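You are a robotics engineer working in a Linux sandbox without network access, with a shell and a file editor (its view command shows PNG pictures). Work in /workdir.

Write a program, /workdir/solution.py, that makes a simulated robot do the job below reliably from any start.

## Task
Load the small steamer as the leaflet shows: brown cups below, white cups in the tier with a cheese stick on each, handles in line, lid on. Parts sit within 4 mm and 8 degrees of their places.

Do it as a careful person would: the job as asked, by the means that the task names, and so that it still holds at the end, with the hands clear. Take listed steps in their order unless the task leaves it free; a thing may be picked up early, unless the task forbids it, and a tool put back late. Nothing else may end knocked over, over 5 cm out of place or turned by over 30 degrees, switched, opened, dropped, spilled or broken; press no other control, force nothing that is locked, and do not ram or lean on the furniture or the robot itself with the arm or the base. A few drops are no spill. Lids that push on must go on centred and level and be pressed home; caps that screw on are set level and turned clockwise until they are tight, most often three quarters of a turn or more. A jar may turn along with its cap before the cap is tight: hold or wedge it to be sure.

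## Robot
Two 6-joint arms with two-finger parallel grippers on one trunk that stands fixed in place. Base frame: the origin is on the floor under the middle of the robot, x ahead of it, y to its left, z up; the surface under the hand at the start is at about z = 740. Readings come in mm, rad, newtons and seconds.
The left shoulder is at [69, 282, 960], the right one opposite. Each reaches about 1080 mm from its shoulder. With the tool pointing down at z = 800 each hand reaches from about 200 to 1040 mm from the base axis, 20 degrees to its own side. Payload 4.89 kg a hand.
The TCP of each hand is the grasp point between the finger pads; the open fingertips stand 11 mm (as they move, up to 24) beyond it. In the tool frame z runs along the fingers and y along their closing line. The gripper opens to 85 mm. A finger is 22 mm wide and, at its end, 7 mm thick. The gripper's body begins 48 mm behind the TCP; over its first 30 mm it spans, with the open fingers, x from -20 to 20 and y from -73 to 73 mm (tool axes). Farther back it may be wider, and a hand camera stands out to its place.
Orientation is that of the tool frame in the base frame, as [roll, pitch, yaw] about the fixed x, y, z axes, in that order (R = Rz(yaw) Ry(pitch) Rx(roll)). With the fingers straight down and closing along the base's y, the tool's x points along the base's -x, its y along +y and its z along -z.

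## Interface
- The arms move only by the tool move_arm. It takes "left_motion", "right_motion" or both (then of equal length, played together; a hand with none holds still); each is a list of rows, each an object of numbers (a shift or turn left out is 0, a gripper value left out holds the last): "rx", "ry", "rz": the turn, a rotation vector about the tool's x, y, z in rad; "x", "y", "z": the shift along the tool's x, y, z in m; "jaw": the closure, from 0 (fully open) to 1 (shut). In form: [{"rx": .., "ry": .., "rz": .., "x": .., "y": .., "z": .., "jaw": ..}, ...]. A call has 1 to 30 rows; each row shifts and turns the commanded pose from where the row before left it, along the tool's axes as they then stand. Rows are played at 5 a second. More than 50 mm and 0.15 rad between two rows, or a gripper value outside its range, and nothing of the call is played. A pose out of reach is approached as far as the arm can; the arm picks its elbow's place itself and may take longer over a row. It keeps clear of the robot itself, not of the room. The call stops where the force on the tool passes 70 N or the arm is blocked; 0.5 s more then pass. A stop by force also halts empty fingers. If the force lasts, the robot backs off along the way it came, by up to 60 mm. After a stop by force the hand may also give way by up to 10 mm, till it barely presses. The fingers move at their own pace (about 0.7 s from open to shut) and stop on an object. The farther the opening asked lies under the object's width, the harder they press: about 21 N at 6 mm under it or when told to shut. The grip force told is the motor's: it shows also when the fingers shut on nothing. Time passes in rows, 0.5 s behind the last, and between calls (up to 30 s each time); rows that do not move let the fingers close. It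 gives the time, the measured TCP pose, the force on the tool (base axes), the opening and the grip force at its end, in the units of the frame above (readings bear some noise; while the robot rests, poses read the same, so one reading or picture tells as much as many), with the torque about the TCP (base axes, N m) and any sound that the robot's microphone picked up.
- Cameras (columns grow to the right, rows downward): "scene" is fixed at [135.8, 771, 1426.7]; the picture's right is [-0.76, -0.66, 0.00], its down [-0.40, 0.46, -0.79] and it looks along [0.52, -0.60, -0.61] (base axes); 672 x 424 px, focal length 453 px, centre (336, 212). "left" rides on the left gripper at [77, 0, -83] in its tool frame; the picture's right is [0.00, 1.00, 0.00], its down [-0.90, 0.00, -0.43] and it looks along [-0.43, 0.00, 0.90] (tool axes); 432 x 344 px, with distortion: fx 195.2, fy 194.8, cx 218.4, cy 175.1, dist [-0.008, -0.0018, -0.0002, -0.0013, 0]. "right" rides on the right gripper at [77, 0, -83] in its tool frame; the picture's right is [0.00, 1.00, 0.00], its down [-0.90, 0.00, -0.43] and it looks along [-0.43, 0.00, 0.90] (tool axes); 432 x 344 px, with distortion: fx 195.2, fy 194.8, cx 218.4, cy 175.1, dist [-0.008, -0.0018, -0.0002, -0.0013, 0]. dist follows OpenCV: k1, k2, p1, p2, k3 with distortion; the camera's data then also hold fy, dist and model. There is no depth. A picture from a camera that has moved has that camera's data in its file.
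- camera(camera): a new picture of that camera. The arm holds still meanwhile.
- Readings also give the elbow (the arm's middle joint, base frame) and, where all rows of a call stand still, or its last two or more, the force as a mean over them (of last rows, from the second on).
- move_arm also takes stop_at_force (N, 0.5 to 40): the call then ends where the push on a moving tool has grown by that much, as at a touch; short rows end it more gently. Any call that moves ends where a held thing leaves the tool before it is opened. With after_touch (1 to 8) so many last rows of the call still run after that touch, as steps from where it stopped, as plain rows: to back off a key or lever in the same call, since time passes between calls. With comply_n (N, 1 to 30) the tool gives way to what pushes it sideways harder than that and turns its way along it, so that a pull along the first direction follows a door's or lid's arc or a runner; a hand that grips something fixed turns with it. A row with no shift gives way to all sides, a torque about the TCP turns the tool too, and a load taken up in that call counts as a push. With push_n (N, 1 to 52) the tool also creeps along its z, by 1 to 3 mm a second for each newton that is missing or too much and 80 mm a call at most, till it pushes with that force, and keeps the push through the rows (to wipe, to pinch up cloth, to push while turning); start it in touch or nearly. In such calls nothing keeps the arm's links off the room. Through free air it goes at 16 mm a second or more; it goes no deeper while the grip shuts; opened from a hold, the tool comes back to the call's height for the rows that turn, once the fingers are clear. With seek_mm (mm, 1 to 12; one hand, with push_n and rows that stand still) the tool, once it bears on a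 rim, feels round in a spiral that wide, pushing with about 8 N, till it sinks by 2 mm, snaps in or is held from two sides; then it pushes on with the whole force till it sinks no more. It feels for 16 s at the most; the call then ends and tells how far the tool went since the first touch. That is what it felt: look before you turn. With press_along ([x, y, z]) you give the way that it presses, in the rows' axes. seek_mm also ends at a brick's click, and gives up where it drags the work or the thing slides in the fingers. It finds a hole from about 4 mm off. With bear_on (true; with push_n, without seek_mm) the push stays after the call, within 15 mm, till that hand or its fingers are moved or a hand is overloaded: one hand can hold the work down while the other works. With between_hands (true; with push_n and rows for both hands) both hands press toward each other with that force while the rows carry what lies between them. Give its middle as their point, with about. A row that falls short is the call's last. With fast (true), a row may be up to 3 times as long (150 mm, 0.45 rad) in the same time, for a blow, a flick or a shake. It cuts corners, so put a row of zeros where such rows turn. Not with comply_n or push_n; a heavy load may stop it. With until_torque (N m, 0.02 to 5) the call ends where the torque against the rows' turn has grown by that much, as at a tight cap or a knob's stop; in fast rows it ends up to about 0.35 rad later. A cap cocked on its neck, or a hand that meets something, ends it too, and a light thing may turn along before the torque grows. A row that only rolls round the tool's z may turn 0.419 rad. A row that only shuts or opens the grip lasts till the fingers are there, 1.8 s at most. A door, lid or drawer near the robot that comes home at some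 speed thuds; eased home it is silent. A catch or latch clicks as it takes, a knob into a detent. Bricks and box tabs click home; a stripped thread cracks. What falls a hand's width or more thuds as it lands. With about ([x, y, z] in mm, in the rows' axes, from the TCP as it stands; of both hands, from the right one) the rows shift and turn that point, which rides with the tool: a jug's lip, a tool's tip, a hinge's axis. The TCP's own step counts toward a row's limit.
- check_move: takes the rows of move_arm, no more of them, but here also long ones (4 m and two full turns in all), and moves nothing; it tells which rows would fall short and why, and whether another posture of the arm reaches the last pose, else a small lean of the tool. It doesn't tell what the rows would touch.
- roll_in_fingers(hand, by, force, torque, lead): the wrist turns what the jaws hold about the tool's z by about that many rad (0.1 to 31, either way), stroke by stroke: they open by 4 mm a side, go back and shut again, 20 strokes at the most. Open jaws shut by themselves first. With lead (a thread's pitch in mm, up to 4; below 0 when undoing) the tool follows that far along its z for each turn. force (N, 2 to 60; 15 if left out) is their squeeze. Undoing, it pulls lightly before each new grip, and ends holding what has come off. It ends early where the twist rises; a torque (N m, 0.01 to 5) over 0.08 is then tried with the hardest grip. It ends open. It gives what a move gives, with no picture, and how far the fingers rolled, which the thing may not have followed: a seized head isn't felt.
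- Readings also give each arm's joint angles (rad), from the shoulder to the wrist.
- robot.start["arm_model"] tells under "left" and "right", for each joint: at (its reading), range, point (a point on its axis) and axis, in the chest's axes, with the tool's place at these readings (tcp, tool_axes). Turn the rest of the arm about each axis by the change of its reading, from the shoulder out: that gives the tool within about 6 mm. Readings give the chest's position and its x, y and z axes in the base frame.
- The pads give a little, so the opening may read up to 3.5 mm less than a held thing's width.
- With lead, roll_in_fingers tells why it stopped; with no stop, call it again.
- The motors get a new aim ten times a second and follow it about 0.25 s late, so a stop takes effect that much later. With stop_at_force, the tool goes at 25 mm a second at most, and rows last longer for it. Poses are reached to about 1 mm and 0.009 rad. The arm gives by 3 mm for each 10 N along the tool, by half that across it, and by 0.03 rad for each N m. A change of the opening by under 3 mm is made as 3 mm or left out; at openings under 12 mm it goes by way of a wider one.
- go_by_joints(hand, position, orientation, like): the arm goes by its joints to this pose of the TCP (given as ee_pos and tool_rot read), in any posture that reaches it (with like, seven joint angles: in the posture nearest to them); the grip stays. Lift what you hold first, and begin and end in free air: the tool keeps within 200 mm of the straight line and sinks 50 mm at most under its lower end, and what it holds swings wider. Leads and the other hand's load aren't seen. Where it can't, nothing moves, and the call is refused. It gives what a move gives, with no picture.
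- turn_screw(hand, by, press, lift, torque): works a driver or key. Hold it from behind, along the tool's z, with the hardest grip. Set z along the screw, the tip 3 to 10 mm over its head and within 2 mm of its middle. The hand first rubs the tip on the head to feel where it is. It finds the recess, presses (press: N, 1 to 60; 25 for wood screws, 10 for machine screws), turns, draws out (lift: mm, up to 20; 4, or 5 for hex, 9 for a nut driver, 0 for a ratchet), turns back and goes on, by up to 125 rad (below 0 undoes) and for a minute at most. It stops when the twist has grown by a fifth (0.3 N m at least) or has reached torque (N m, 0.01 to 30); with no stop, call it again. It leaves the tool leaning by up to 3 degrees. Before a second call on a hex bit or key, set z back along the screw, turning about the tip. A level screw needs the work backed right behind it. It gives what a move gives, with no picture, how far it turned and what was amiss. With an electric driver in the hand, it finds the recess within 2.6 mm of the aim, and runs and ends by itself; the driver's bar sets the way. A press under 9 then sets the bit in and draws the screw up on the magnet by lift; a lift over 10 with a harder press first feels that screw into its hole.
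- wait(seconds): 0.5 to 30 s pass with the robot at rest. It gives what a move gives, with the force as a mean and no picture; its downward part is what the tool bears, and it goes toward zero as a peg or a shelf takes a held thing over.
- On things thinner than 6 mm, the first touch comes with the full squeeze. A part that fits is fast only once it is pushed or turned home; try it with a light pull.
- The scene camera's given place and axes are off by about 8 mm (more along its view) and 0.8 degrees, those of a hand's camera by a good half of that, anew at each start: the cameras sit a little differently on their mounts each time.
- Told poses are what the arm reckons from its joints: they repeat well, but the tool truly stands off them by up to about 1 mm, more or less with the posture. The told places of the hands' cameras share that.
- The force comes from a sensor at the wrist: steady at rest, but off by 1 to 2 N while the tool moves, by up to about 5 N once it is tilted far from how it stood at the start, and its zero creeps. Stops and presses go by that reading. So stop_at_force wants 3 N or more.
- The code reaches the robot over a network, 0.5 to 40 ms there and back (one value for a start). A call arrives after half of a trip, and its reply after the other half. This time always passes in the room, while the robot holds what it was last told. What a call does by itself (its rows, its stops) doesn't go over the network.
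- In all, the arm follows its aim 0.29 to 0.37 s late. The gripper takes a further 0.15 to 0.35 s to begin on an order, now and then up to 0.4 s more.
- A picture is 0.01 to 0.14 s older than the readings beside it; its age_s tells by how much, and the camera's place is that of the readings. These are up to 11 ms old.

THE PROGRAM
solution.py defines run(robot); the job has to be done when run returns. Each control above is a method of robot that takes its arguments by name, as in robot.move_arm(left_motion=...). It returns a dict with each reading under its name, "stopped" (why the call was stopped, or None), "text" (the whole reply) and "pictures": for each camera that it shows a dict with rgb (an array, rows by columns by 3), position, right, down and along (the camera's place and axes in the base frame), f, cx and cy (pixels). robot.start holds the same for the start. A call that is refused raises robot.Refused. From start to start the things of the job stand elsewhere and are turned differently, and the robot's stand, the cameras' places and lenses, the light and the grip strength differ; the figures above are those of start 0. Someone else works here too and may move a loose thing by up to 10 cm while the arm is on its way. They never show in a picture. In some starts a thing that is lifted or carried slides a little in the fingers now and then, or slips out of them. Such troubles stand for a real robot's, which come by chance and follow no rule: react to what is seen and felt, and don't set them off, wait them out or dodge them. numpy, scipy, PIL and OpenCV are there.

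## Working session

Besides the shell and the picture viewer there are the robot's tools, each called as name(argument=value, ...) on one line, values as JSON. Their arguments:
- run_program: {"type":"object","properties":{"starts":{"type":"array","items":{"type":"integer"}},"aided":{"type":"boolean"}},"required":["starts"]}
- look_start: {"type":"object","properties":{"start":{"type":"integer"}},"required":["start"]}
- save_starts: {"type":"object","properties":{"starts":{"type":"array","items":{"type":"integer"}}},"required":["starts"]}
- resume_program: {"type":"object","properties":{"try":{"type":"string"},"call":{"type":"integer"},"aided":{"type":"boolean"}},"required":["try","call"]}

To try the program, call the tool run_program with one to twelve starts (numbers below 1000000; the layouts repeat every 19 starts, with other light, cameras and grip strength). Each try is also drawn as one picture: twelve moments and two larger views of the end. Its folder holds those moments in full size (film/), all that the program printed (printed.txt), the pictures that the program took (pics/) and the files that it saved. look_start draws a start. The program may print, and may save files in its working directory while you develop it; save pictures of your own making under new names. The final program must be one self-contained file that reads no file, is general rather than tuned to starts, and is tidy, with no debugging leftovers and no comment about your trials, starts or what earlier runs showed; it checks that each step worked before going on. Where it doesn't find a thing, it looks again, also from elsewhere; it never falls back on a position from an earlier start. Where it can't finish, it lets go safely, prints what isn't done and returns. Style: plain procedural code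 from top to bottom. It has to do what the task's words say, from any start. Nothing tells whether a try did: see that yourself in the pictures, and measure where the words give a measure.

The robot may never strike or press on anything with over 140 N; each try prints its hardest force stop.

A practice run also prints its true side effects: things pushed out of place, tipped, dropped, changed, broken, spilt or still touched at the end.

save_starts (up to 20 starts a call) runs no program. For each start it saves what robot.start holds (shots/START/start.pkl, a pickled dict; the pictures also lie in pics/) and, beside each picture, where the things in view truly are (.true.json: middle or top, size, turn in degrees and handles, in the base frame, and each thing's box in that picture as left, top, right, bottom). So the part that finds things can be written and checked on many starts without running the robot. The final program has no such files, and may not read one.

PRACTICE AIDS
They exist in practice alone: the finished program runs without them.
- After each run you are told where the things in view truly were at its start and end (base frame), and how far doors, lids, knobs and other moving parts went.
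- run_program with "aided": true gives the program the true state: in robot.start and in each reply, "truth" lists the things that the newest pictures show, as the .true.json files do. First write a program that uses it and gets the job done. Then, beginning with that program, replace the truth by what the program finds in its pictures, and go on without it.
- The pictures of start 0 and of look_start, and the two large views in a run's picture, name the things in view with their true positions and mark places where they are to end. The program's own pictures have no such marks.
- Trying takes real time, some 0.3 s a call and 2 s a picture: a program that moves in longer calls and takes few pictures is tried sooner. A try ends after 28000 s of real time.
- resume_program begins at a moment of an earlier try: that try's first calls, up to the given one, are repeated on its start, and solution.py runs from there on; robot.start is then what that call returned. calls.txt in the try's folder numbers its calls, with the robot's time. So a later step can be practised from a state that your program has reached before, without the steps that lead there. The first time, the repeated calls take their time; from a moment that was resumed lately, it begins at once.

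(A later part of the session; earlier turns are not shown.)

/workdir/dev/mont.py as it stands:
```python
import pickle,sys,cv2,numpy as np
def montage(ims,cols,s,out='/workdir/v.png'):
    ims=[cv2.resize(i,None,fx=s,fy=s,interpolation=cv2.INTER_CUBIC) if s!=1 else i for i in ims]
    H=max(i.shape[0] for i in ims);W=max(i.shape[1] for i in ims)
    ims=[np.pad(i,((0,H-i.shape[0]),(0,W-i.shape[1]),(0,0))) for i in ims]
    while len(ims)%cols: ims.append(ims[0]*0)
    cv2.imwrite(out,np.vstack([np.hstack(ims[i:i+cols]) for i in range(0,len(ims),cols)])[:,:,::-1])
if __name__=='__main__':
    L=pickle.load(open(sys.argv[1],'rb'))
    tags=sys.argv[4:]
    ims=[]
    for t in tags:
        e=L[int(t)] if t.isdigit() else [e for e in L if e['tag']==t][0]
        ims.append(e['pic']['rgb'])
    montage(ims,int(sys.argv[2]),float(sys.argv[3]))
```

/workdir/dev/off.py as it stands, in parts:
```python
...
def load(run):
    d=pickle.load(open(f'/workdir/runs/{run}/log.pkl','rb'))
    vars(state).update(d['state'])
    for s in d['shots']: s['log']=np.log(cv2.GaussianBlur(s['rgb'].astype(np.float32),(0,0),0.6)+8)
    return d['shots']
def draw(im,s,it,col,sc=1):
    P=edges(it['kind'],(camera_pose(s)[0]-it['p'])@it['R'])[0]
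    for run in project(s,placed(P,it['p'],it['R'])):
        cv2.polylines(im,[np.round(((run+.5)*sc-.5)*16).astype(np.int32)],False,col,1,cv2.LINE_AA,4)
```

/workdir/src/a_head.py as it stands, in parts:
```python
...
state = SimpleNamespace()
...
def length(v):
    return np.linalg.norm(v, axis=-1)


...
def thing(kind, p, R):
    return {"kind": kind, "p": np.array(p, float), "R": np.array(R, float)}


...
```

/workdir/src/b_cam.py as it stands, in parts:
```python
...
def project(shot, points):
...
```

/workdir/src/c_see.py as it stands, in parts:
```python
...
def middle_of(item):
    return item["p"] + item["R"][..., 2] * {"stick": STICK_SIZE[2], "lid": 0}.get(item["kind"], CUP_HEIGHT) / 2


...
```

```bash
cd /workdir && cat src/f_job.py dev/wrap.py dev/off.py t18.py tr.sh
```

```text
# ---------------------------------------------------------------- picking and placing

def squeeze(load):
    """The opening to ask for when gripping; a stick is only just squeezed."""
    return load["width"] - {"stick": 2.0, "tier": 4.0, "lid": 13.0}.get(load["kind"], 7.5)


def holding(hand, load):
    return squeeze(load) + 0.8 < opening_of(hand) < load["width"] + 3.5


def close_to(hand, p, R):
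    now_p, now_R = tool_pose(hand)
    return length(p - now_p) < 7 and length(R - now_R).max() < 0.3


def look_at_item(hand, item):
    """Bring the thing under the hand, and its neighbours, up to date."""
    shot = snap(hand)
    big = item if item["kind"] in BIG else next((vessel for vessel in known("pot", "tier") if within(item, vessel)), None)
    if big and not measure(shot, big):
        raise Trouble(f"the {big['kind']} is not where it was")
    observe(shot, big if big is not item else None)
    if not among(item, state.things):
        raise Trouble(f"the {item['kind']} is not where it was")


def pick(hand, item, load):
    kind = item["kind"]
    opening = load["width"] + 2 * PLAY[kind][0 if is_loose(item) else 1]
    for looks in range(5):
        frame = pick_pose(hand, load, item)[1]
        if frame is None or looks == 4:
            raise Trouble(f"the {kind} cannot be gripped as planned")
        p, R = tool_for(load, frame["p"], frame["R"])
        hover = p + HOVER[kind] * Z
        if looks and close_to(hand, hover, R):
            break
        travel(hand, hover, R, opening)
        look_at_item(hand, item)
    move_through(hand, [(hover, R)])
    move_through(hand, [(p, R)], stop_at_force=4)
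    if tool_pose(hand)[0][2] < p[2] + 2.5:
        set_opening(hand, squeeze(load))
        if holding(hand, load):
            forget(item)
            state.held = SimpleNamespace(hand=hand, load=load, item=item)
            move_through(hand, [(hover, R)], 20)
            return
        set_opening(hand, opening)
    move_through(hand, [(hover, R)])
    raise Trouble(f"the {kind} was not gripped")


def held_pose(hand, load):
    p, R = tool_pose(hand)
    return thing(load["kind"], p + R @ load["p"], R @ load["R"])


def look_at_load(hand, load):
    """Bring the pose of the held thing in the fingers up to date; returns the picture."""
    shot, item = snap(hand), held_pose(hand, load)
    if not holding(hand, load):
        raise Trouble(f"the {load['kind']} has slipped out")
    if load["kind"] == "tier":
        fitted = plate_in(shot, item, item, True)
    else:
        spreads = {"stick": [2, 0.5, 1.5, 1, 7, 1], "lid": [2.5, 1, 2.5, 1.5, 4, 0]}.get(load["kind"], [2.5, 0.7, 2.5, 1, 5, 0])
        fitted, strength = fit_edges(shot, item, spreads, axes=shot["R"], held=True)
        fitted["dbg"] = strength
        fitted = fitted if strength > 0.15 else None
    if fitted is None:
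        raise Trouble(f"the {load['kind']} does not show in the fingers")
    load.update(p=(fitted["p"] - shot["p"]) @ shot["R"], R=shot["R"].T @ fitted["R"], dbg=fitted["dbg"])
    return shot


def put(hand, load, aim, vessel=None):
    """Set the held thing down where aim() tells; vessel is the one that it goes into, if that can be watched."""
    kind = load["kind"]
    for looks in range(5):
        frame = put_pose(hand, load, aim())[1]
        if frame is None or looks == 4:
            raise Trouble(f"the {kind} cannot be set down as it is held")
        p, R = tool_for(load, frame["p"], frame["R"])
        hover = p + HOVER[kind] * Z
        if looks and close_to(hand, hover, R):
            break
        travel(hand, hover, R, load=load)
        shot = look_at_load(hand, load)
        hiding = [held_pose(hand, load)] if kind in CUPS else []
        if vessel and not measure(shot, vessel, None, hiding):
            raise Trouble(f"the {vessel['kind']} is not where it was")
    above = 14 if kind in BIG else 5
    stopped = move_through(hand, [(hover, R)]) or move_through(hand, [(p + above * Z, R)], stop_at_force=4)
    if not stopped:
        move_through(hand, [(p + (above - 1) * Z, R), (p - 3 * Z, R)], 0.6 if kind == "stick" else 1.0, stop_at_force=3)
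    if not holding(hand, load) or tool_pose(hand)[0][2] > p[2] + 4:
        move_through(hand, [(hover, R)], 20)
        raise Trouble(f"the {kind} did not go down into its place")
    item = state.held.item
    item.update(frame, range=300.0)
    set_opening(hand, load["width"] + 2 * PLAY[kind][1])
    state.things.append(item)
    state.held = None
    move_through(hand, [(tool_pose(hand)[0] + 15 * Z, R)], 5)
    move_through(hand, [(hover, R)])
    return item


def free_places(item):
    """Upright poses on the board with room around them, the handiest first."""
    kind, rings = item["kind"], obstacles([item])[1:]
    rings[:, 3] += rings[:, 2]
    rings[:, 2] = 0
    foot = {"tier": RIM_RADIUS, "lid": RIM_RADIUS - 30}.get(kind, 45)
    xs, ys = (np.arange(foot - half, half - foot, 12.0) for half in BOARD_HALF)
    spots = np.array([on_board(x, y) for x in xs for y in ys])
    own = np.array(outline(resting(kind, np.zeros(3), 0, yaw_of(item))))
    room = (beside(spots[:, None, :2] + own[:, :2], rings) - own[:, 2:3] - own[:, 3:4]).min((1, 2))
    cost = 0.03 * gap(spots, item["p"] if kind in BIG else on_board(-100, 0)) - np.minimum(room, 60)
    return [resting(kind, spots[n], state.board["p"][2], yaw_of(item)) for n in np.argsort(cost)[:120:6] if room[n] > 5]


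def set_aside(hand, load):
    """Put the held thing down on a free part of the board."""
    place = next((place for place in free_places(state.held.item) if put_pose(hand, load, place)[1]), None)
    if place is None:
        raise Trouble(f"there is no room to put the {load['kind']} down")
    look_at_item(hand, put(hand, load, lambda: place))


def regrasp(items):
    """Stand one of the things upright on a free part of the board, where it can be taken anew."""
    for item in items:
        for place in free_places(item)[:6]:
            way = plan([item], place)
            if way:
                hand, _, load = way
                use(hand)
                pick(hand, item, load)
                return set_aside(hand, load)
    raise Trouble(f"no {items[0]['kind']} can be gripped")


# ---------------------------------------------------------------- the job

def goals(kind):
    """The poses in which the things of a kind are to end."""
    base = known("pot" if kind in ("brown cup", "tier") else "tier")[0]
    if kind in BIG:
        rise = TIER_OVER_POT if kind == "tier" else RIM_OVER_PLATE["tier"] - LID_SKIRT
        return [thing(kind, base["p"] + rise * Z, base["R"])]
    seats = [thing(kind, base["p"] + base["R"] @ circle(SEAT_RADIUS, angle), base["R"] @ turn(Z, angle)) for angle in SIX]
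    for seat in seats if kind == "stick" else ():
        cups = [cup["p"] for cup in known("white cup") if length(cup["p"] - seat["p"]) < 5]
        seat["p"] = np.mean([seat["p"], *cups], 0) + BATTER_HEIGHT * Z
    return seats


def settled(item, goal):
    turned = abs(wrap(yaw_of(item) - yaw_of(goal), 180)) if item["kind"] in ("stick", "tier") else 0
    return gap(item["p"], goal["p"]) < 2.8 and abs(item["p"][2] - goal["p"][2]) < 3 and max(turned, tilt_of(item)) < 5


def vacant(kind):
    return [number for number, goal in enumerate(goals(kind)) if not any(settled(item, goal) for item in known(kind))]


def move_next(kind):
    """Bring one thing of a kind to a place that is still vacant."""
    places = goals(kind)
    spare = [item for item in known(kind) if not any(settled(item, goal) for goal in places)]
    if not spare:
        raise Trouble(f"a {kind} is missing")
    strays = [item for item in spare if not is_loose(item)]
    if strays and kind in BIG:
        return regrasp(strays)
    if strays:
        spare, numbers = strays[:1], [min(vacant(kind), key=lambda n: gap(places[n]["p"], strays[0]["p"]))]
    else:
        numbers = sorted(vacant(kind), key=lambda n: -length(places[n]["p"][:2]))
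    if kind in BIG:
        inspect(steamer())
    for number in numbers:
        way = plan(spare, goals(kind)[number])
        if way:
            break
    else:
        return regrasp(spare)
    hand, item, load = way
    use(hand)
    pick(hand, item, load)
    put(hand, load, lambda: goals(kind)[number], None if kind in BIG else steamer())
    if kind in BIG:
        inspect(item)
    else:
        look_at_item(hand, item)


def recover():
    """Look at everything anew, find what is missing, and put down what is held."""
    near = []
    if state.held and not holding(state.held.hand, state.held.load):
        item, place = state.held.item, held_pose(state.held.hand, state.held.load)["p"]
        state.held = None
        near = [np.append(place[:2], state.board["p"][2])]
        if item["kind"] in BIG and gap(place, steamer()["p"]) < 40:
            state.things.append(goals(item["kind"])[0])
    for item in known(*BIG):
        if uncovered(item) and (item is steamer() or item["kind"] not in state.done):
            inspect(item)
    search(near)
    if state.held:
        use(state.held.hand)
        set_aside(state.held.hand, state.held.load)


def complete(kind):
    """Bring all things of a kind to their places, and see that they are there."""
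    troubled = False
    for _ in range(24 if kind in SMALL else 10):
        try:
            if troubled:
                recover()
            else:
                move_next(kind)
            if kind in SMALL and not vacant(kind):
                inspect(steamer())
            troubled = False
        except (Trouble, state.robot.Refused) as trouble:
            print(f"Trouble: {trouble}.")
            troubled = True
        if not troubled and not vacant(kind):
            return state.done.append(kind)
    raise Trouble(f"placing the {kind} keeps failing")


def take_stock():
    """Calibrate the cameras on the pot, and find the board and everything on it."""
    shots = [look_at(hand, np.array([800.0, y, state.board["p"][2]]), 400) for hand, y in zip(HANDS, (170, -170))]
    pot = find_vessel("pot", shots, state.board["p"][2] + PLATE_HEIGHT["pot"], (-16, -8, 0, 8, 16))
    if pot is None:
        raise Trouble("the pot is not to be seen")
    state.things.append(pot)
    state.board = find_board(shots, np.append(pot["p"][:2], state.board["p"][2]))
    for hand in HANDS[::-1]:
        pot.update(calibrate(hand, pot))
    survey = [look_from_either(on_board(-100, y), 350) for y in (345, 115, -115, -345)]
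    shots += survey
    state.board = find_board(shots, state.board["p"])
    state.margin = table_margin(shots)
    state.wood = {hand: wood_tint([shot for shot in shots if shot["hand"] == hand]) for hand in HANDS}
    notice_big(shots)
    for shot in survey:
        observe(shot)
    search()


def run(robot):
    state.robot, state.reading = robot, robot.start
    state.shoulder = {hand: np.add(robot.start["arm_model"][hand]["point"][0], robot.start["chest position"])
                      for hand in HANDS}
    state.mount = {hand: told_mount(hand) for hand in HANDS}
    state.table = TABLE_Z
    state.board = thing("board", [750, 0, TABLE_Z + BOARD_THICKNESS], np.eye(3))
    state.things, state.held, state.done = [], None, []
    steps = ["brown cup", "tier", "white cup", "stick", "lid"]
    try:
        take_stock()
        for kind in steps:
            complete(kind)
    except (Trouble, robot.Refused) as trouble:
        print(f"Stopped: {trouble}. Not done: {', '.join(steps[len(state.done):])}.")
    for hand in HANDS:
        park(hand)


# ======== development harness ========
import pickle as _pickle, time as _time, traceback as _tb, sys as _sys
np.set_printoptions(precision=1, suppress=True, linewidth=200)
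_LOG = []
_F = open('trace.txt', 'w')
def _p(*a):
    print(f"[{state.robot.n:3d} s{len(_LOG) - 1} {state.reading['time_s']:.0f}]", *a, file=_F, flush=True)
_snap = snap
def snap(hand):
    s = _snap(hand)
    f = _sys._getframe(1); tag = f.f_code.co_name + '<' + f.f_back.f_code.co_name
    s['id'] = len(_LOG)
    e = {k: v for k, v in s.items() if k != 'log'}
    state.truth = state.robot.last.get('truth')
    e.update(rgb=state.robot.last['pictures'][hand]['rgb'], truth=state.truth, tag=tag, t=state.reading['time_s'],
             call=state.robot.n, things=_pickle.loads(_pickle.dumps(state.things)), mount=dict(state.mount),
             held=_pickle.loads(_pickle.dumps(state.held and (state.held.hand, state.held.load, state.held.item))), done=list(state.done))
    _LOG.append(e)
    return s
def _true(item):
    key = item['kind'].split()[0]
    T = [t for t in (getattr(state, 'truth', None) or []) if key in t['name'].split()]
    if not T: return ''
    off = {'pot': -7.1, 'tier': 29.4, 'lid': 54.5}.get(item['kind'])
    m = middle_of(item) if off is None else item['p'] + item['R'][:, 2] * off
    t = min(T, key=lambda t: length(np.array(t['centre']) - m))
    y = f" yaw{wrap(yaw_of(item) - t['yaw'], 180):+.0f}" if key in ('stick', 'tier', 'pot') else ''
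    return f"err{m - t['centre']}{y} tilt {tilt_of(item):.0f}/{t['tilt']}"
def _d(item):
    return f"{item['kind']} {item['p']} {np.round(item.get('dbg', 0), 2).tolist()} {_true(item)}"
class _Spy:
    def __init__(s, r): s.r = r; s.start = r.start; s.Refused = r.Refused; s.n = 0
    def __getattr__(s, k):
        f = getattr(s.r, k)
        def g(**kw):
            s.n += 1
            s.last = f(**kw)
            h = 'left' if 'left_motion' in kw else 'right'
            if s.last.get('stopped') and kw.get('stop_at_force') != 3: _p('  STOP', s.last['stopped'], s.last[h + '_ee_pos'], s.last[h + '_ft_force'], s.last[h + '_opening'])
            for line in s.last.get('text', '').splitlines():
                if ('sound' in line.lower() or 'short' in line.lower()): _p('  TEXT', line[:200])
            return s.last
        return g
_pick, _put, _lal, _lai, _measure, _observe, _cc, _recover, _so, _ts = pick, put, look_at_load, look_at_item, measure, observe, inspect, recover, set_opening, take_stock
def pick(hand, item, load):
    _p('PICK', hand, item['kind'], item['p'], 'handicap', round(load['handicap'], 2), 'tilt', round(tilt_of({'R': -load['R']})), 'w', load['width'])
    _pick(hand, item, load)
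def set_opening(hand, opening):
    _so(hand, opening)
    _p(f"  jaw {opening:.1f} -> {opening_of(hand)} {state.reading[hand + '_grip_force']} N z {tool_pose(hand)[0][2]:.1f} F", state.reading[hand + '_ft_force'])
def put(hand, load, aim, vessel=None):
    item = _put(hand, load, aim, vessel)
    return item
def look_at_load(hand, load):
    before = dict(load)
    s = _lal(hand, load)
    _p('  load', load['p'] - before['p'], Rotation.from_matrix(load['R'] @ before['R'].T).as_rotvec(degrees=True), _d(dict(held_pose(hand, load), dbg=load['dbg'])))
    return s
def _goal(item):
    try:
        g = min(goals(item['kind']), key=lambda g: length(g['p'] - item['p']))
        return f"GOAL d{item['p'] - g['p']} yaw{wrap(yaw_of(item) - yaw_of(g), 180) * (item['kind'] in ('stick', 'tier')):+.1f}" if length(g['p'] - item['p']) < 30 else ''
    except IndexError: return ''
def look_at_item(hand, item):
    before = item['p']
    _lai(hand, item)
    _p('  item', item['p'] - before, _d(item), _goal(item))
def inspect(item):
    _cc(item)
    _p('  insp', _d(item), _goal(item) if item['kind'] != 'pot' else '')
def measure(shot, vessel, *a):
    before = vessel['p']
    ok = _measure(shot, vessel, *a)
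    _p('  meas', ok, vessel['p'] - before, _true(vessel), state.plate_dbg)
    return ok
_pi = plate_in
def plate_in(shot, vessel, guess, leeway, *a):
    global fit_plate
    keep = fit_plate; got = []
    fit_plate = lambda *b: got.append(keep(*b)) or got[0]
    try: return _pi(shot, vessel, guess, leeway, *a)
    finally: fit_plate = keep; state.plate_dbg = [int(x) for x in got[0][0].get('dbg', [])]
def observe(shot, *a):
    before = list(state.things)
    _observe(shot, *a)
    if getattr(state, 'stocked', 0):
        for it in state.things:
            if not any(it is b for b in before): _p('  + NEW', _d(it))
    for it in before:
        if not among(it, state.things): _p('  - GONE', _d(it))
def recover():
    _p('RECOVER')
    _recover()
def take_stock():
    _ts()
    state.stocked = 1
    _p('STOCK', [len(known(k)) for k in BIG + SMALL], state.margin)
_init = Trouble.__init__
def _tinit(self, *a):
    _init(self, *a); _p('TROUBLE', *a)
Trouble.__init__ = _tinit
_run = run
def run(robot):
    try:
        _run(_Spy(robot))
    finally:
        print('cpu', round(_time.process_time(), 1))
        _pickle.dump(dict(shots=_LOG, state={k: v for k, v in vars(state).items() if k not in ('robot', 'reading')}), open('log.pkl', 'wb'))

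_complete = complete
def complete(kind):
    _complete(kind)
    _p('DONE', kind)
    for it in known(kind): _p('     ', _d(it), _goal(it))
import pickle,sys,glob,os,numpy as np,cv2
sys.path.insert(0,'/workdir/dev')
from mont import montage
np.set_printoptions(precision=2,suppress=True,linewidth=200)
for _f in sorted(glob.glob('/workdir/src/*.py')): exec(compile(open(_f).read(),_f,'exec'),globals())
def load(run):
    d=pickle.load(open(f'/workdir/runs/{run}/log.pkl','rb'))
    vars(state).update(d['state'])
    for s in d['shots']: s['log']=np.log(cv2.GaussianBlur(s['rgb'].astype(np.float32),(0,0),0.6)+8)
    return d['shots']
def draw(im,s,it,col,sc=1):
    P=edges(it['kind'],(camera_pose(s)[0]-it['p'])@it['R'])[0]
    for run in project(s,placed(P,it['p'],it['R'])):
        cv2.polylines(im,[np.round(((run+.5)*sc-.5)*16).astype(np.int32)],False,col,1,cv2.LINE_AA,4)
exec(open('/workdir/dev/off.py').read())
S=load(sys.argv[1])
ims=[]
for i in map(int,sys.argv[4:]):
    s=S[i]; sc=float(sys.argv[3]); im=cv2.resize(s['rgb'],None,fx=sc,fy=sc,interpolation=cv2.INTER_CUBIC)
    state.mount=s['mount']
    if os.environ.get('D'):
        for t in s['things']:
            if t['kind'] in SMALL+('lid',): draw(im,s,t,(255,0,255),sc)
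        if s['held'] and s['held'][1]['kind']!='tier':
            l=s['held'][1]; draw(im,s,thing(l['kind'],s['p']+s['R']@l['p'],s['R']@l['R']),(0,255,255),sc)
    cv2.putText(im,str(i),(4,18),0,0.6,(255,255,0),2)
    ims.append(im)
montage(ims,int(sys.argv[2]),1)
# usage: tr.sh run from to
sed -n "${2:-1},${3:-9999}p" /workdir/runs/$1/trace.txt | grep -v "meas True" | cut -c1-${4:-170}
```

```bash
cd /workdir && grep -n "white" runs/011_start0/trace.txt | head -30 | cut -c1-200; D=1 python t18.py 011_start0 2 2 62 63 66 69
```

```text
103:[234 s61 501] PICK left white cup [ 626.8 -109.1  752. ] handicap 0.0 tilt 0 w 48.6
104:[237 s62 505]   item [0. 2. 0.] white cup [ 626.9 -107.1  752. ] [0.59, 1.0] err[-0.1 -0.1  0. ] tilt 0/0 
106:[244 s63 518]   load [ 1.3  0.1 -2.6] [-0.1 -2.7  0. ] white cup [825.4 106.  957.4] 0.5 err[-1.1 -1.3  3.4] tilt 2/0
108:[248 s63 526] TROUBLE the white cup did not go down into its place
114:[257 s66 551]   load [-0.6  0.2 -0.6] [ 0.1 -1.7  0. ] white cup [654.5 240.4 838.1] 0.49 err[-1.9 -0.9  4.1] tilt 2/1
115:[261 s66 560] TROUBLE the white cup did not go down into its place
121:[271 s69 586]   load [-0.6 -0.  -0.2] [-0.2 -1.4  0. ] white cup [654.9 238.8 836.6] 0.51 err[-1.5 -1.5  3.6] tilt 2/1
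122:[275 s69 593] TROUBLE the white cup did not go down into its place
128:[285 s72 620]   load [-0.6  0.  -0.2] [ 0.  -1.4  0. ] white cup [654.6 238.5 837.5] 0.51 err[-1.7 -0.7  4.5] tilt 1/1
129:[289 s72 628] TROUBLE the white cup did not go down into its place
135:[299 s75 654]   load [ 0.   0.8 -0. ] [-1.6  0.2  0. ] white cup [653.6 238.7 837.1] 0.41 err[-2.2 -2.6  5.1] tilt 1/6
137:[302 s75 661] TROUBLE the white cup did not go down into its place
143:[312 s78 687]   load [-1.2  0.9  0.6] [-1.8 -1.2  0. ] white cup [655.1 240.  836.5] 0.47 err[-1.  -1.5  4.5] tilt 2/4
145:[315 s78 694] TROUBLE the white cup did not go down into its place
151:[325 s81 719]   load [-0.2  0.4  0. ] [-0.9 -0.1  0. ] white cup [654.4 239.2 837.2] 0.48 err[-1.5 -1.   4.2] tilt 1/3
152:[329 s81 727] TROUBLE the white cup did not go down into its place
158:[339 s84 754]   load [0.  0.2 0. ] [-0.7  0.1  0. ] white cup [653.5 238.7 837.2] 0.49 err[-1.4 -0.5  4.2] tilt 1/3
159:[343 s84 762] TROUBLE the white cup did not go down into its place
165:[353 s87 788]   load [-0.1  0.1  0. ] [-0.3 -0.2 -0. ] white cup [654.6 239.  836.7] 0.49 err[-1.4 -1.1  3.7] tilt 0/3
166:[357 s87 795] TROUBLE the white cup did not go down into its place
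172:[367 s90 821]   load [ 0.3  1.  -0.2] [-1.4  0.4  0. ] white cup [653.5 240.3 836.7] 0.47 err[-1.3 -1.   3.7] tilt 1/4
173:[371 s90 829] TROUBLE the white cup did not go down into its place
179:[381 s93 856]   load [-0.1  0.5 -0. ] [-1.1  0.  -0. ] white cup [654.1 239.2 836.9] 0.52 err[-1.8 -1.   3.9] tilt 1/3
180:[385 s93 864] TROUBLE the white cup did not go down into its place
186:[395 s96 890]   load [-0.3  0.2 -0.1] [-0.5 -0.7  0. ] white cup [654.9 239.8 837.6] 0.51 err[-1.3 -0.4  3.6] tilt 1/2
187:[399 s96 897] TROUBLE the white cup did not go down into its place
193:[409 s99 923]   load [-0.2  0.1  0.2] [-0.2 -0.1 -0. ] white cup [654.5 239.5 836.5] 0.5 err[-1.5 -0.6  3.5] tilt 0/2
194:[413 s99 931] TROUBLE the white cup did not go down into its place
200:[423 s102 957]   load [-0.   0.1 -0. ] [-0.2 -0.1 -0. ] white cup [654.2 239.5 837.3] 0.51 err[-0.8 -0.7  3.3] tilt 1/2
201:[427 s102 964] TROUBLE the white cup did not go down into its place
```

View /workdir/v.png

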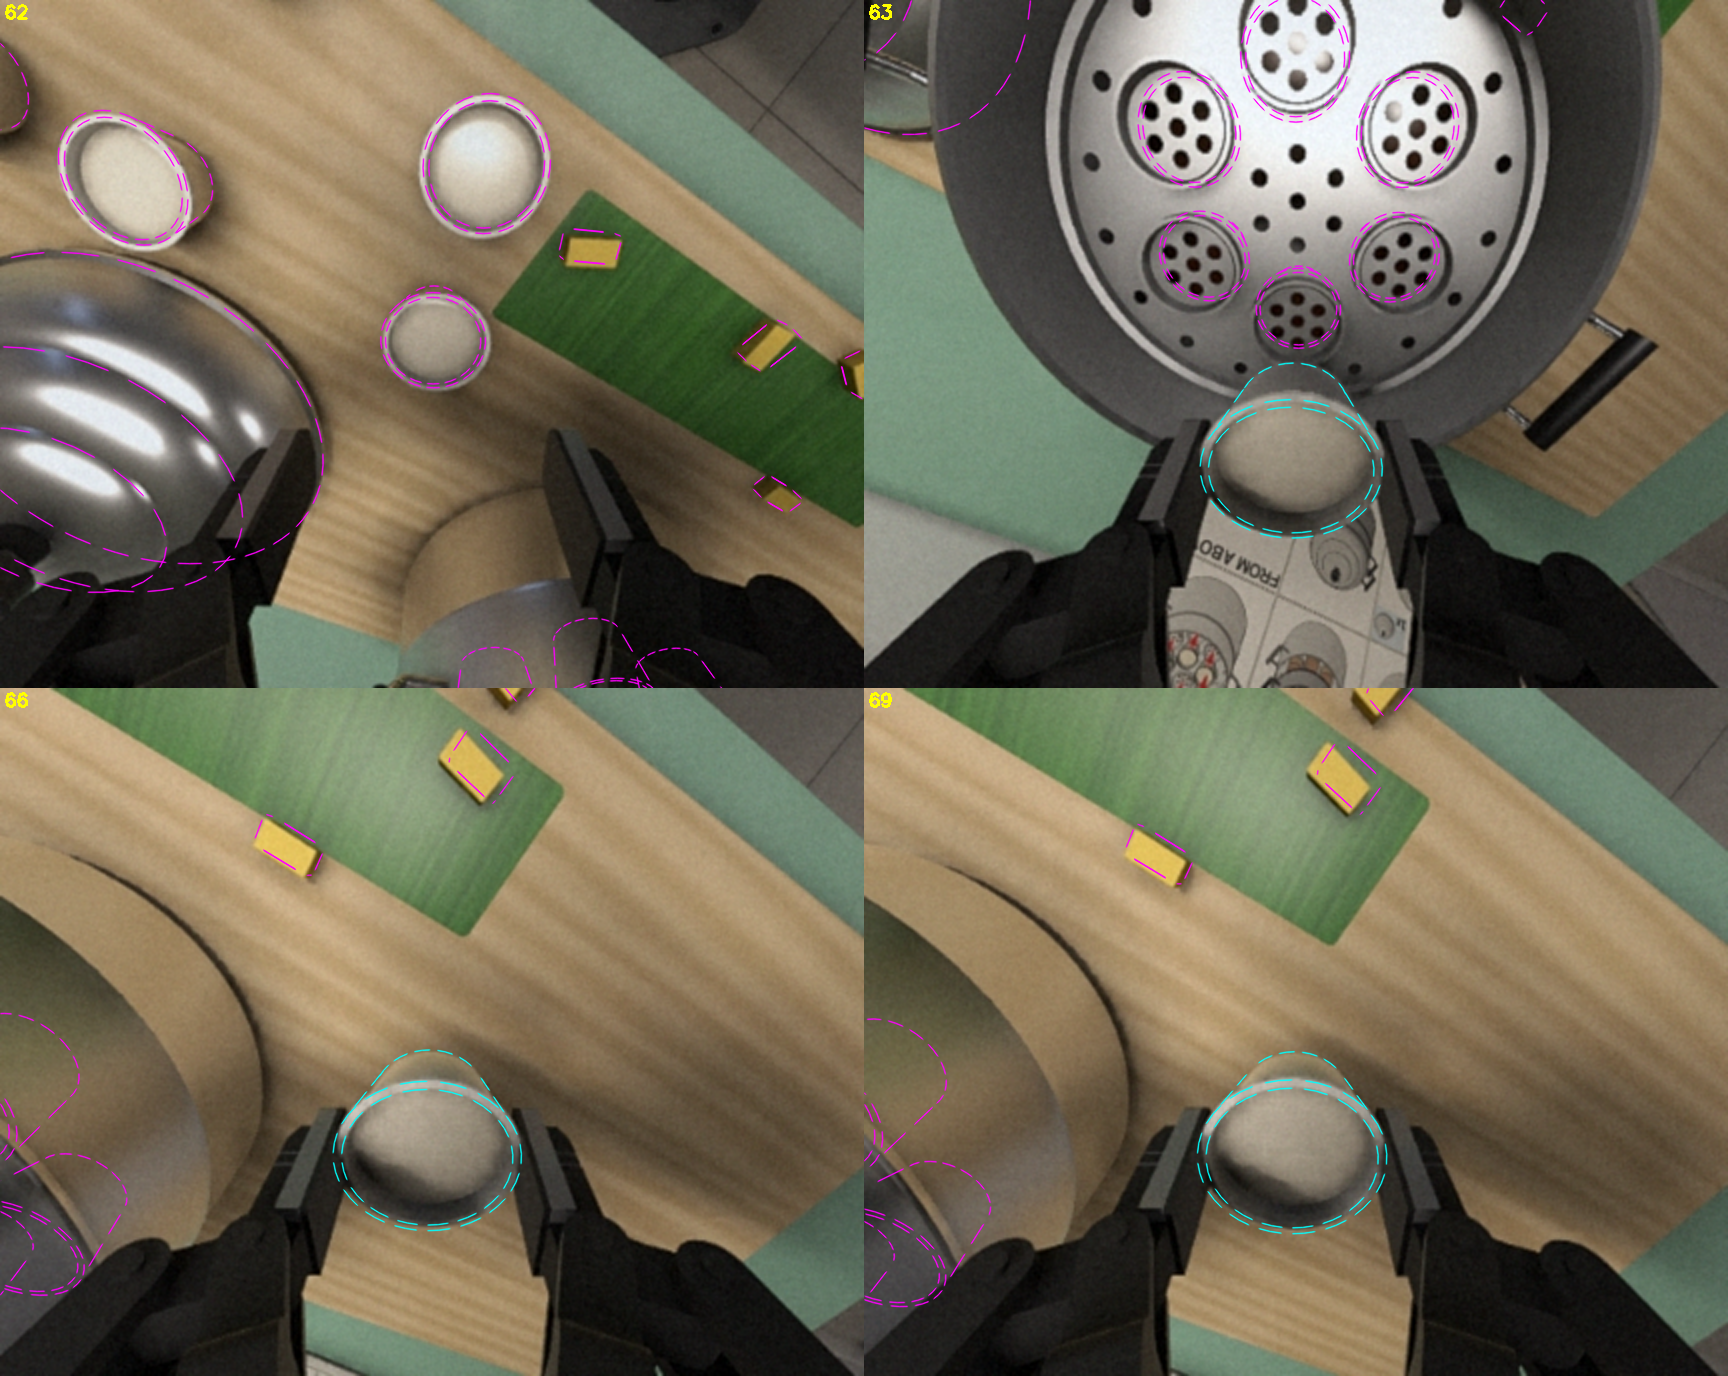

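```bash
cd /workdir && cat > t21.py <<'EOF'
exec(open('/workdir/dev/off.py').read())
S=load(sys.argv[1])
ims=[]
for i in map(int,sys.argv[2:]):
    s=S[i]; state.mount=s['mount']; l=s['held'][1]
    it=thing(l['kind'],s['p']+s['R']@l['p'],s['R']@l['R'])
    key=l['kind'].split()[0]
    t=min([t for t in s['truth'] if key in t['name']],key=lambda t:length(np.array(t['centre'])-middle_of(it)))
    print(i,t['centre'],t['tilt'],middle_of(it), (np.array(t['centre'])-middle_of(it))@s['R'])
    tr=thing(l['kind'],np.array(t['centre'])-it['R'][:,2]*15,it['R'])
    sc=5
    im=cv2.resize(s['rgb'],None,fx=sc,fy=sc,interpolation=cv2.INTER_CUBIC)
    im=(255*(im/255.)**0.6).astype(np.uint8)
    c=project(s,middle_of(it)[None])[0]*sc
    x,y=int(c[0]),int(c[1])
    ims.append(im[max(y-230,0):y+290,x-300:x+300].copy())
    draw(im,s,tr,(255,0,255),sc)
    ims.append(im[max(y-230,0):y+290,x-300:x+300].copy())
montage(ims,2,1)
EOF
python t21.py 011_start0 63 66 25
```

```text
63 [826.0, 107.0, 969.0] 0 [826.72 106.61 969.8 ] [0.43 0.69 0.81]
66 [656.0, 241.0, 849.0] 1 [654.08 239.84 852.52] [-2.39  0.02  3.42]Traceback (most recent call last):
  File "/workdir/t21.py", line 5, in <module>
    s=S[i]; state.mount=s['mount']; l=s['held'][1]
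                                      ~~~~~~~~~^^^
TypeError: 'NoneType' object is not subscriptable
```

View /workdir/v.png

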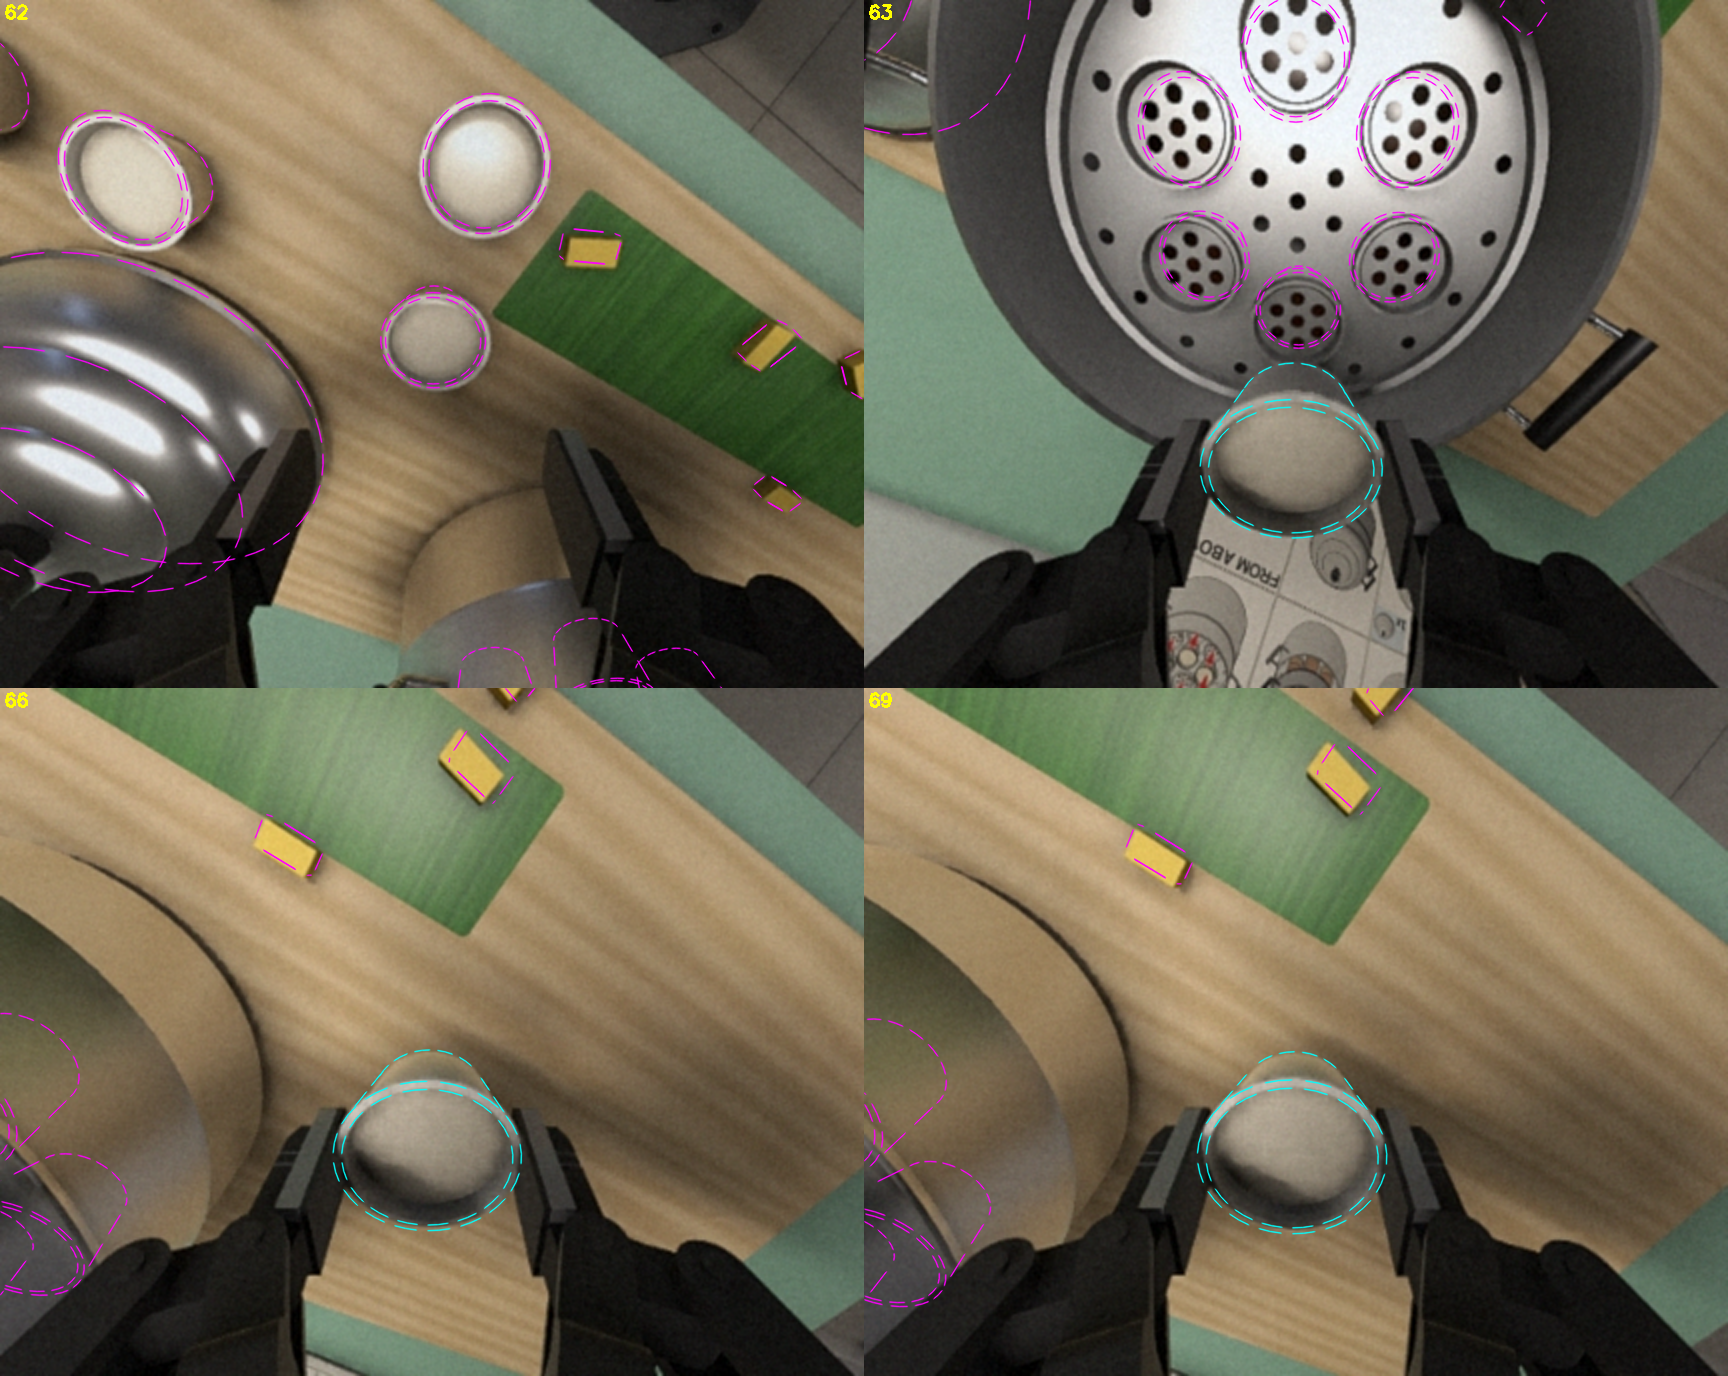

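```bash
cd /workdir && grep -n "load" runs/011_start0/trace.txt | head -8 | cut -c1-170; python t21.py 011_start0 63 66 $(grep "load.*brown" runs/011_start0/trace.txt | head -1 | sed 's/.* s\([0-9]*\) .*/\1/')
```

```text
35:[116 s39 286]   load [-0.5  0.4 -0.8] [-0.1 -1.   0. ] brown cup [825.2 106.5 899.8] 0.83 err[ 196.  -216.7  147.8] tilt 1/0
43:[133 s42 314]   load [-0.9  0.2 -0.2] [ 0.  -1.5 -0. ] brown cup [828.3  48.1 902. ] 0.89 err[ 0.  -0.5 -0. ] tilt 2/0
51:[150 s45 343]   load [-0.8  0.2 -0.7] [ 0.3 -1.6  0. ] brown cup [776.8 137.7 903.3] 0.87 err[0.6 0.2 0.3] tilt 2/0
59:[167 s48 372]   load [-0.8  0.2 -1. ] [ 0.2 -1.7  0. ] brown cup [774.9  17.8 900.9] 0.89 err[-0.4 -0.6  0.9] tilt 2/0
67:[184 s51 404]   load [ 1.1  0.5 -1.2] [0.3 1.9 0. ] brown cup [722.2 107.7 903.4] 0.95 err[ 0.6 -0.   0.4] tilt 2/7
75:[201 s54 435]   load [-2.4  0.7  0.6] [ 0.8 -4.4  0. ] brown cup [727.   46.5 904.6] 0.78 err[ 1.6 -0.3 -0.5] tilt 5/4
77:[203 s55 440]   load [ 0.5 -1.   0.5] [-0.1  0.8  0. ] brown cup [726.5  47.8 900.8] 0.88 err[-0.7  1.  -1.2] tilt 1/1
97:[226 s60 489]   load [1.1 0.3 3. ] [ 0.1 -0.7  1.2] tier [775.   77.7 913.5] [21, 45, 21] err[ 0.6  0.5 -0.1] yaw+0 tilt 1/1
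63 [826.0, 107.0, 969.0] 0 [826.72 106.61 969.8 ] [0.43 0.69 0.81]
66 [656.0, 241.0, 849.0] 1 [654.08 239.84 852.52] [-2.39  0.02  3.42]
39 [629.0, 323.0, 767.0] 0 [824.89 105.86 914.  ] [100.13 273.9  148.61]
```

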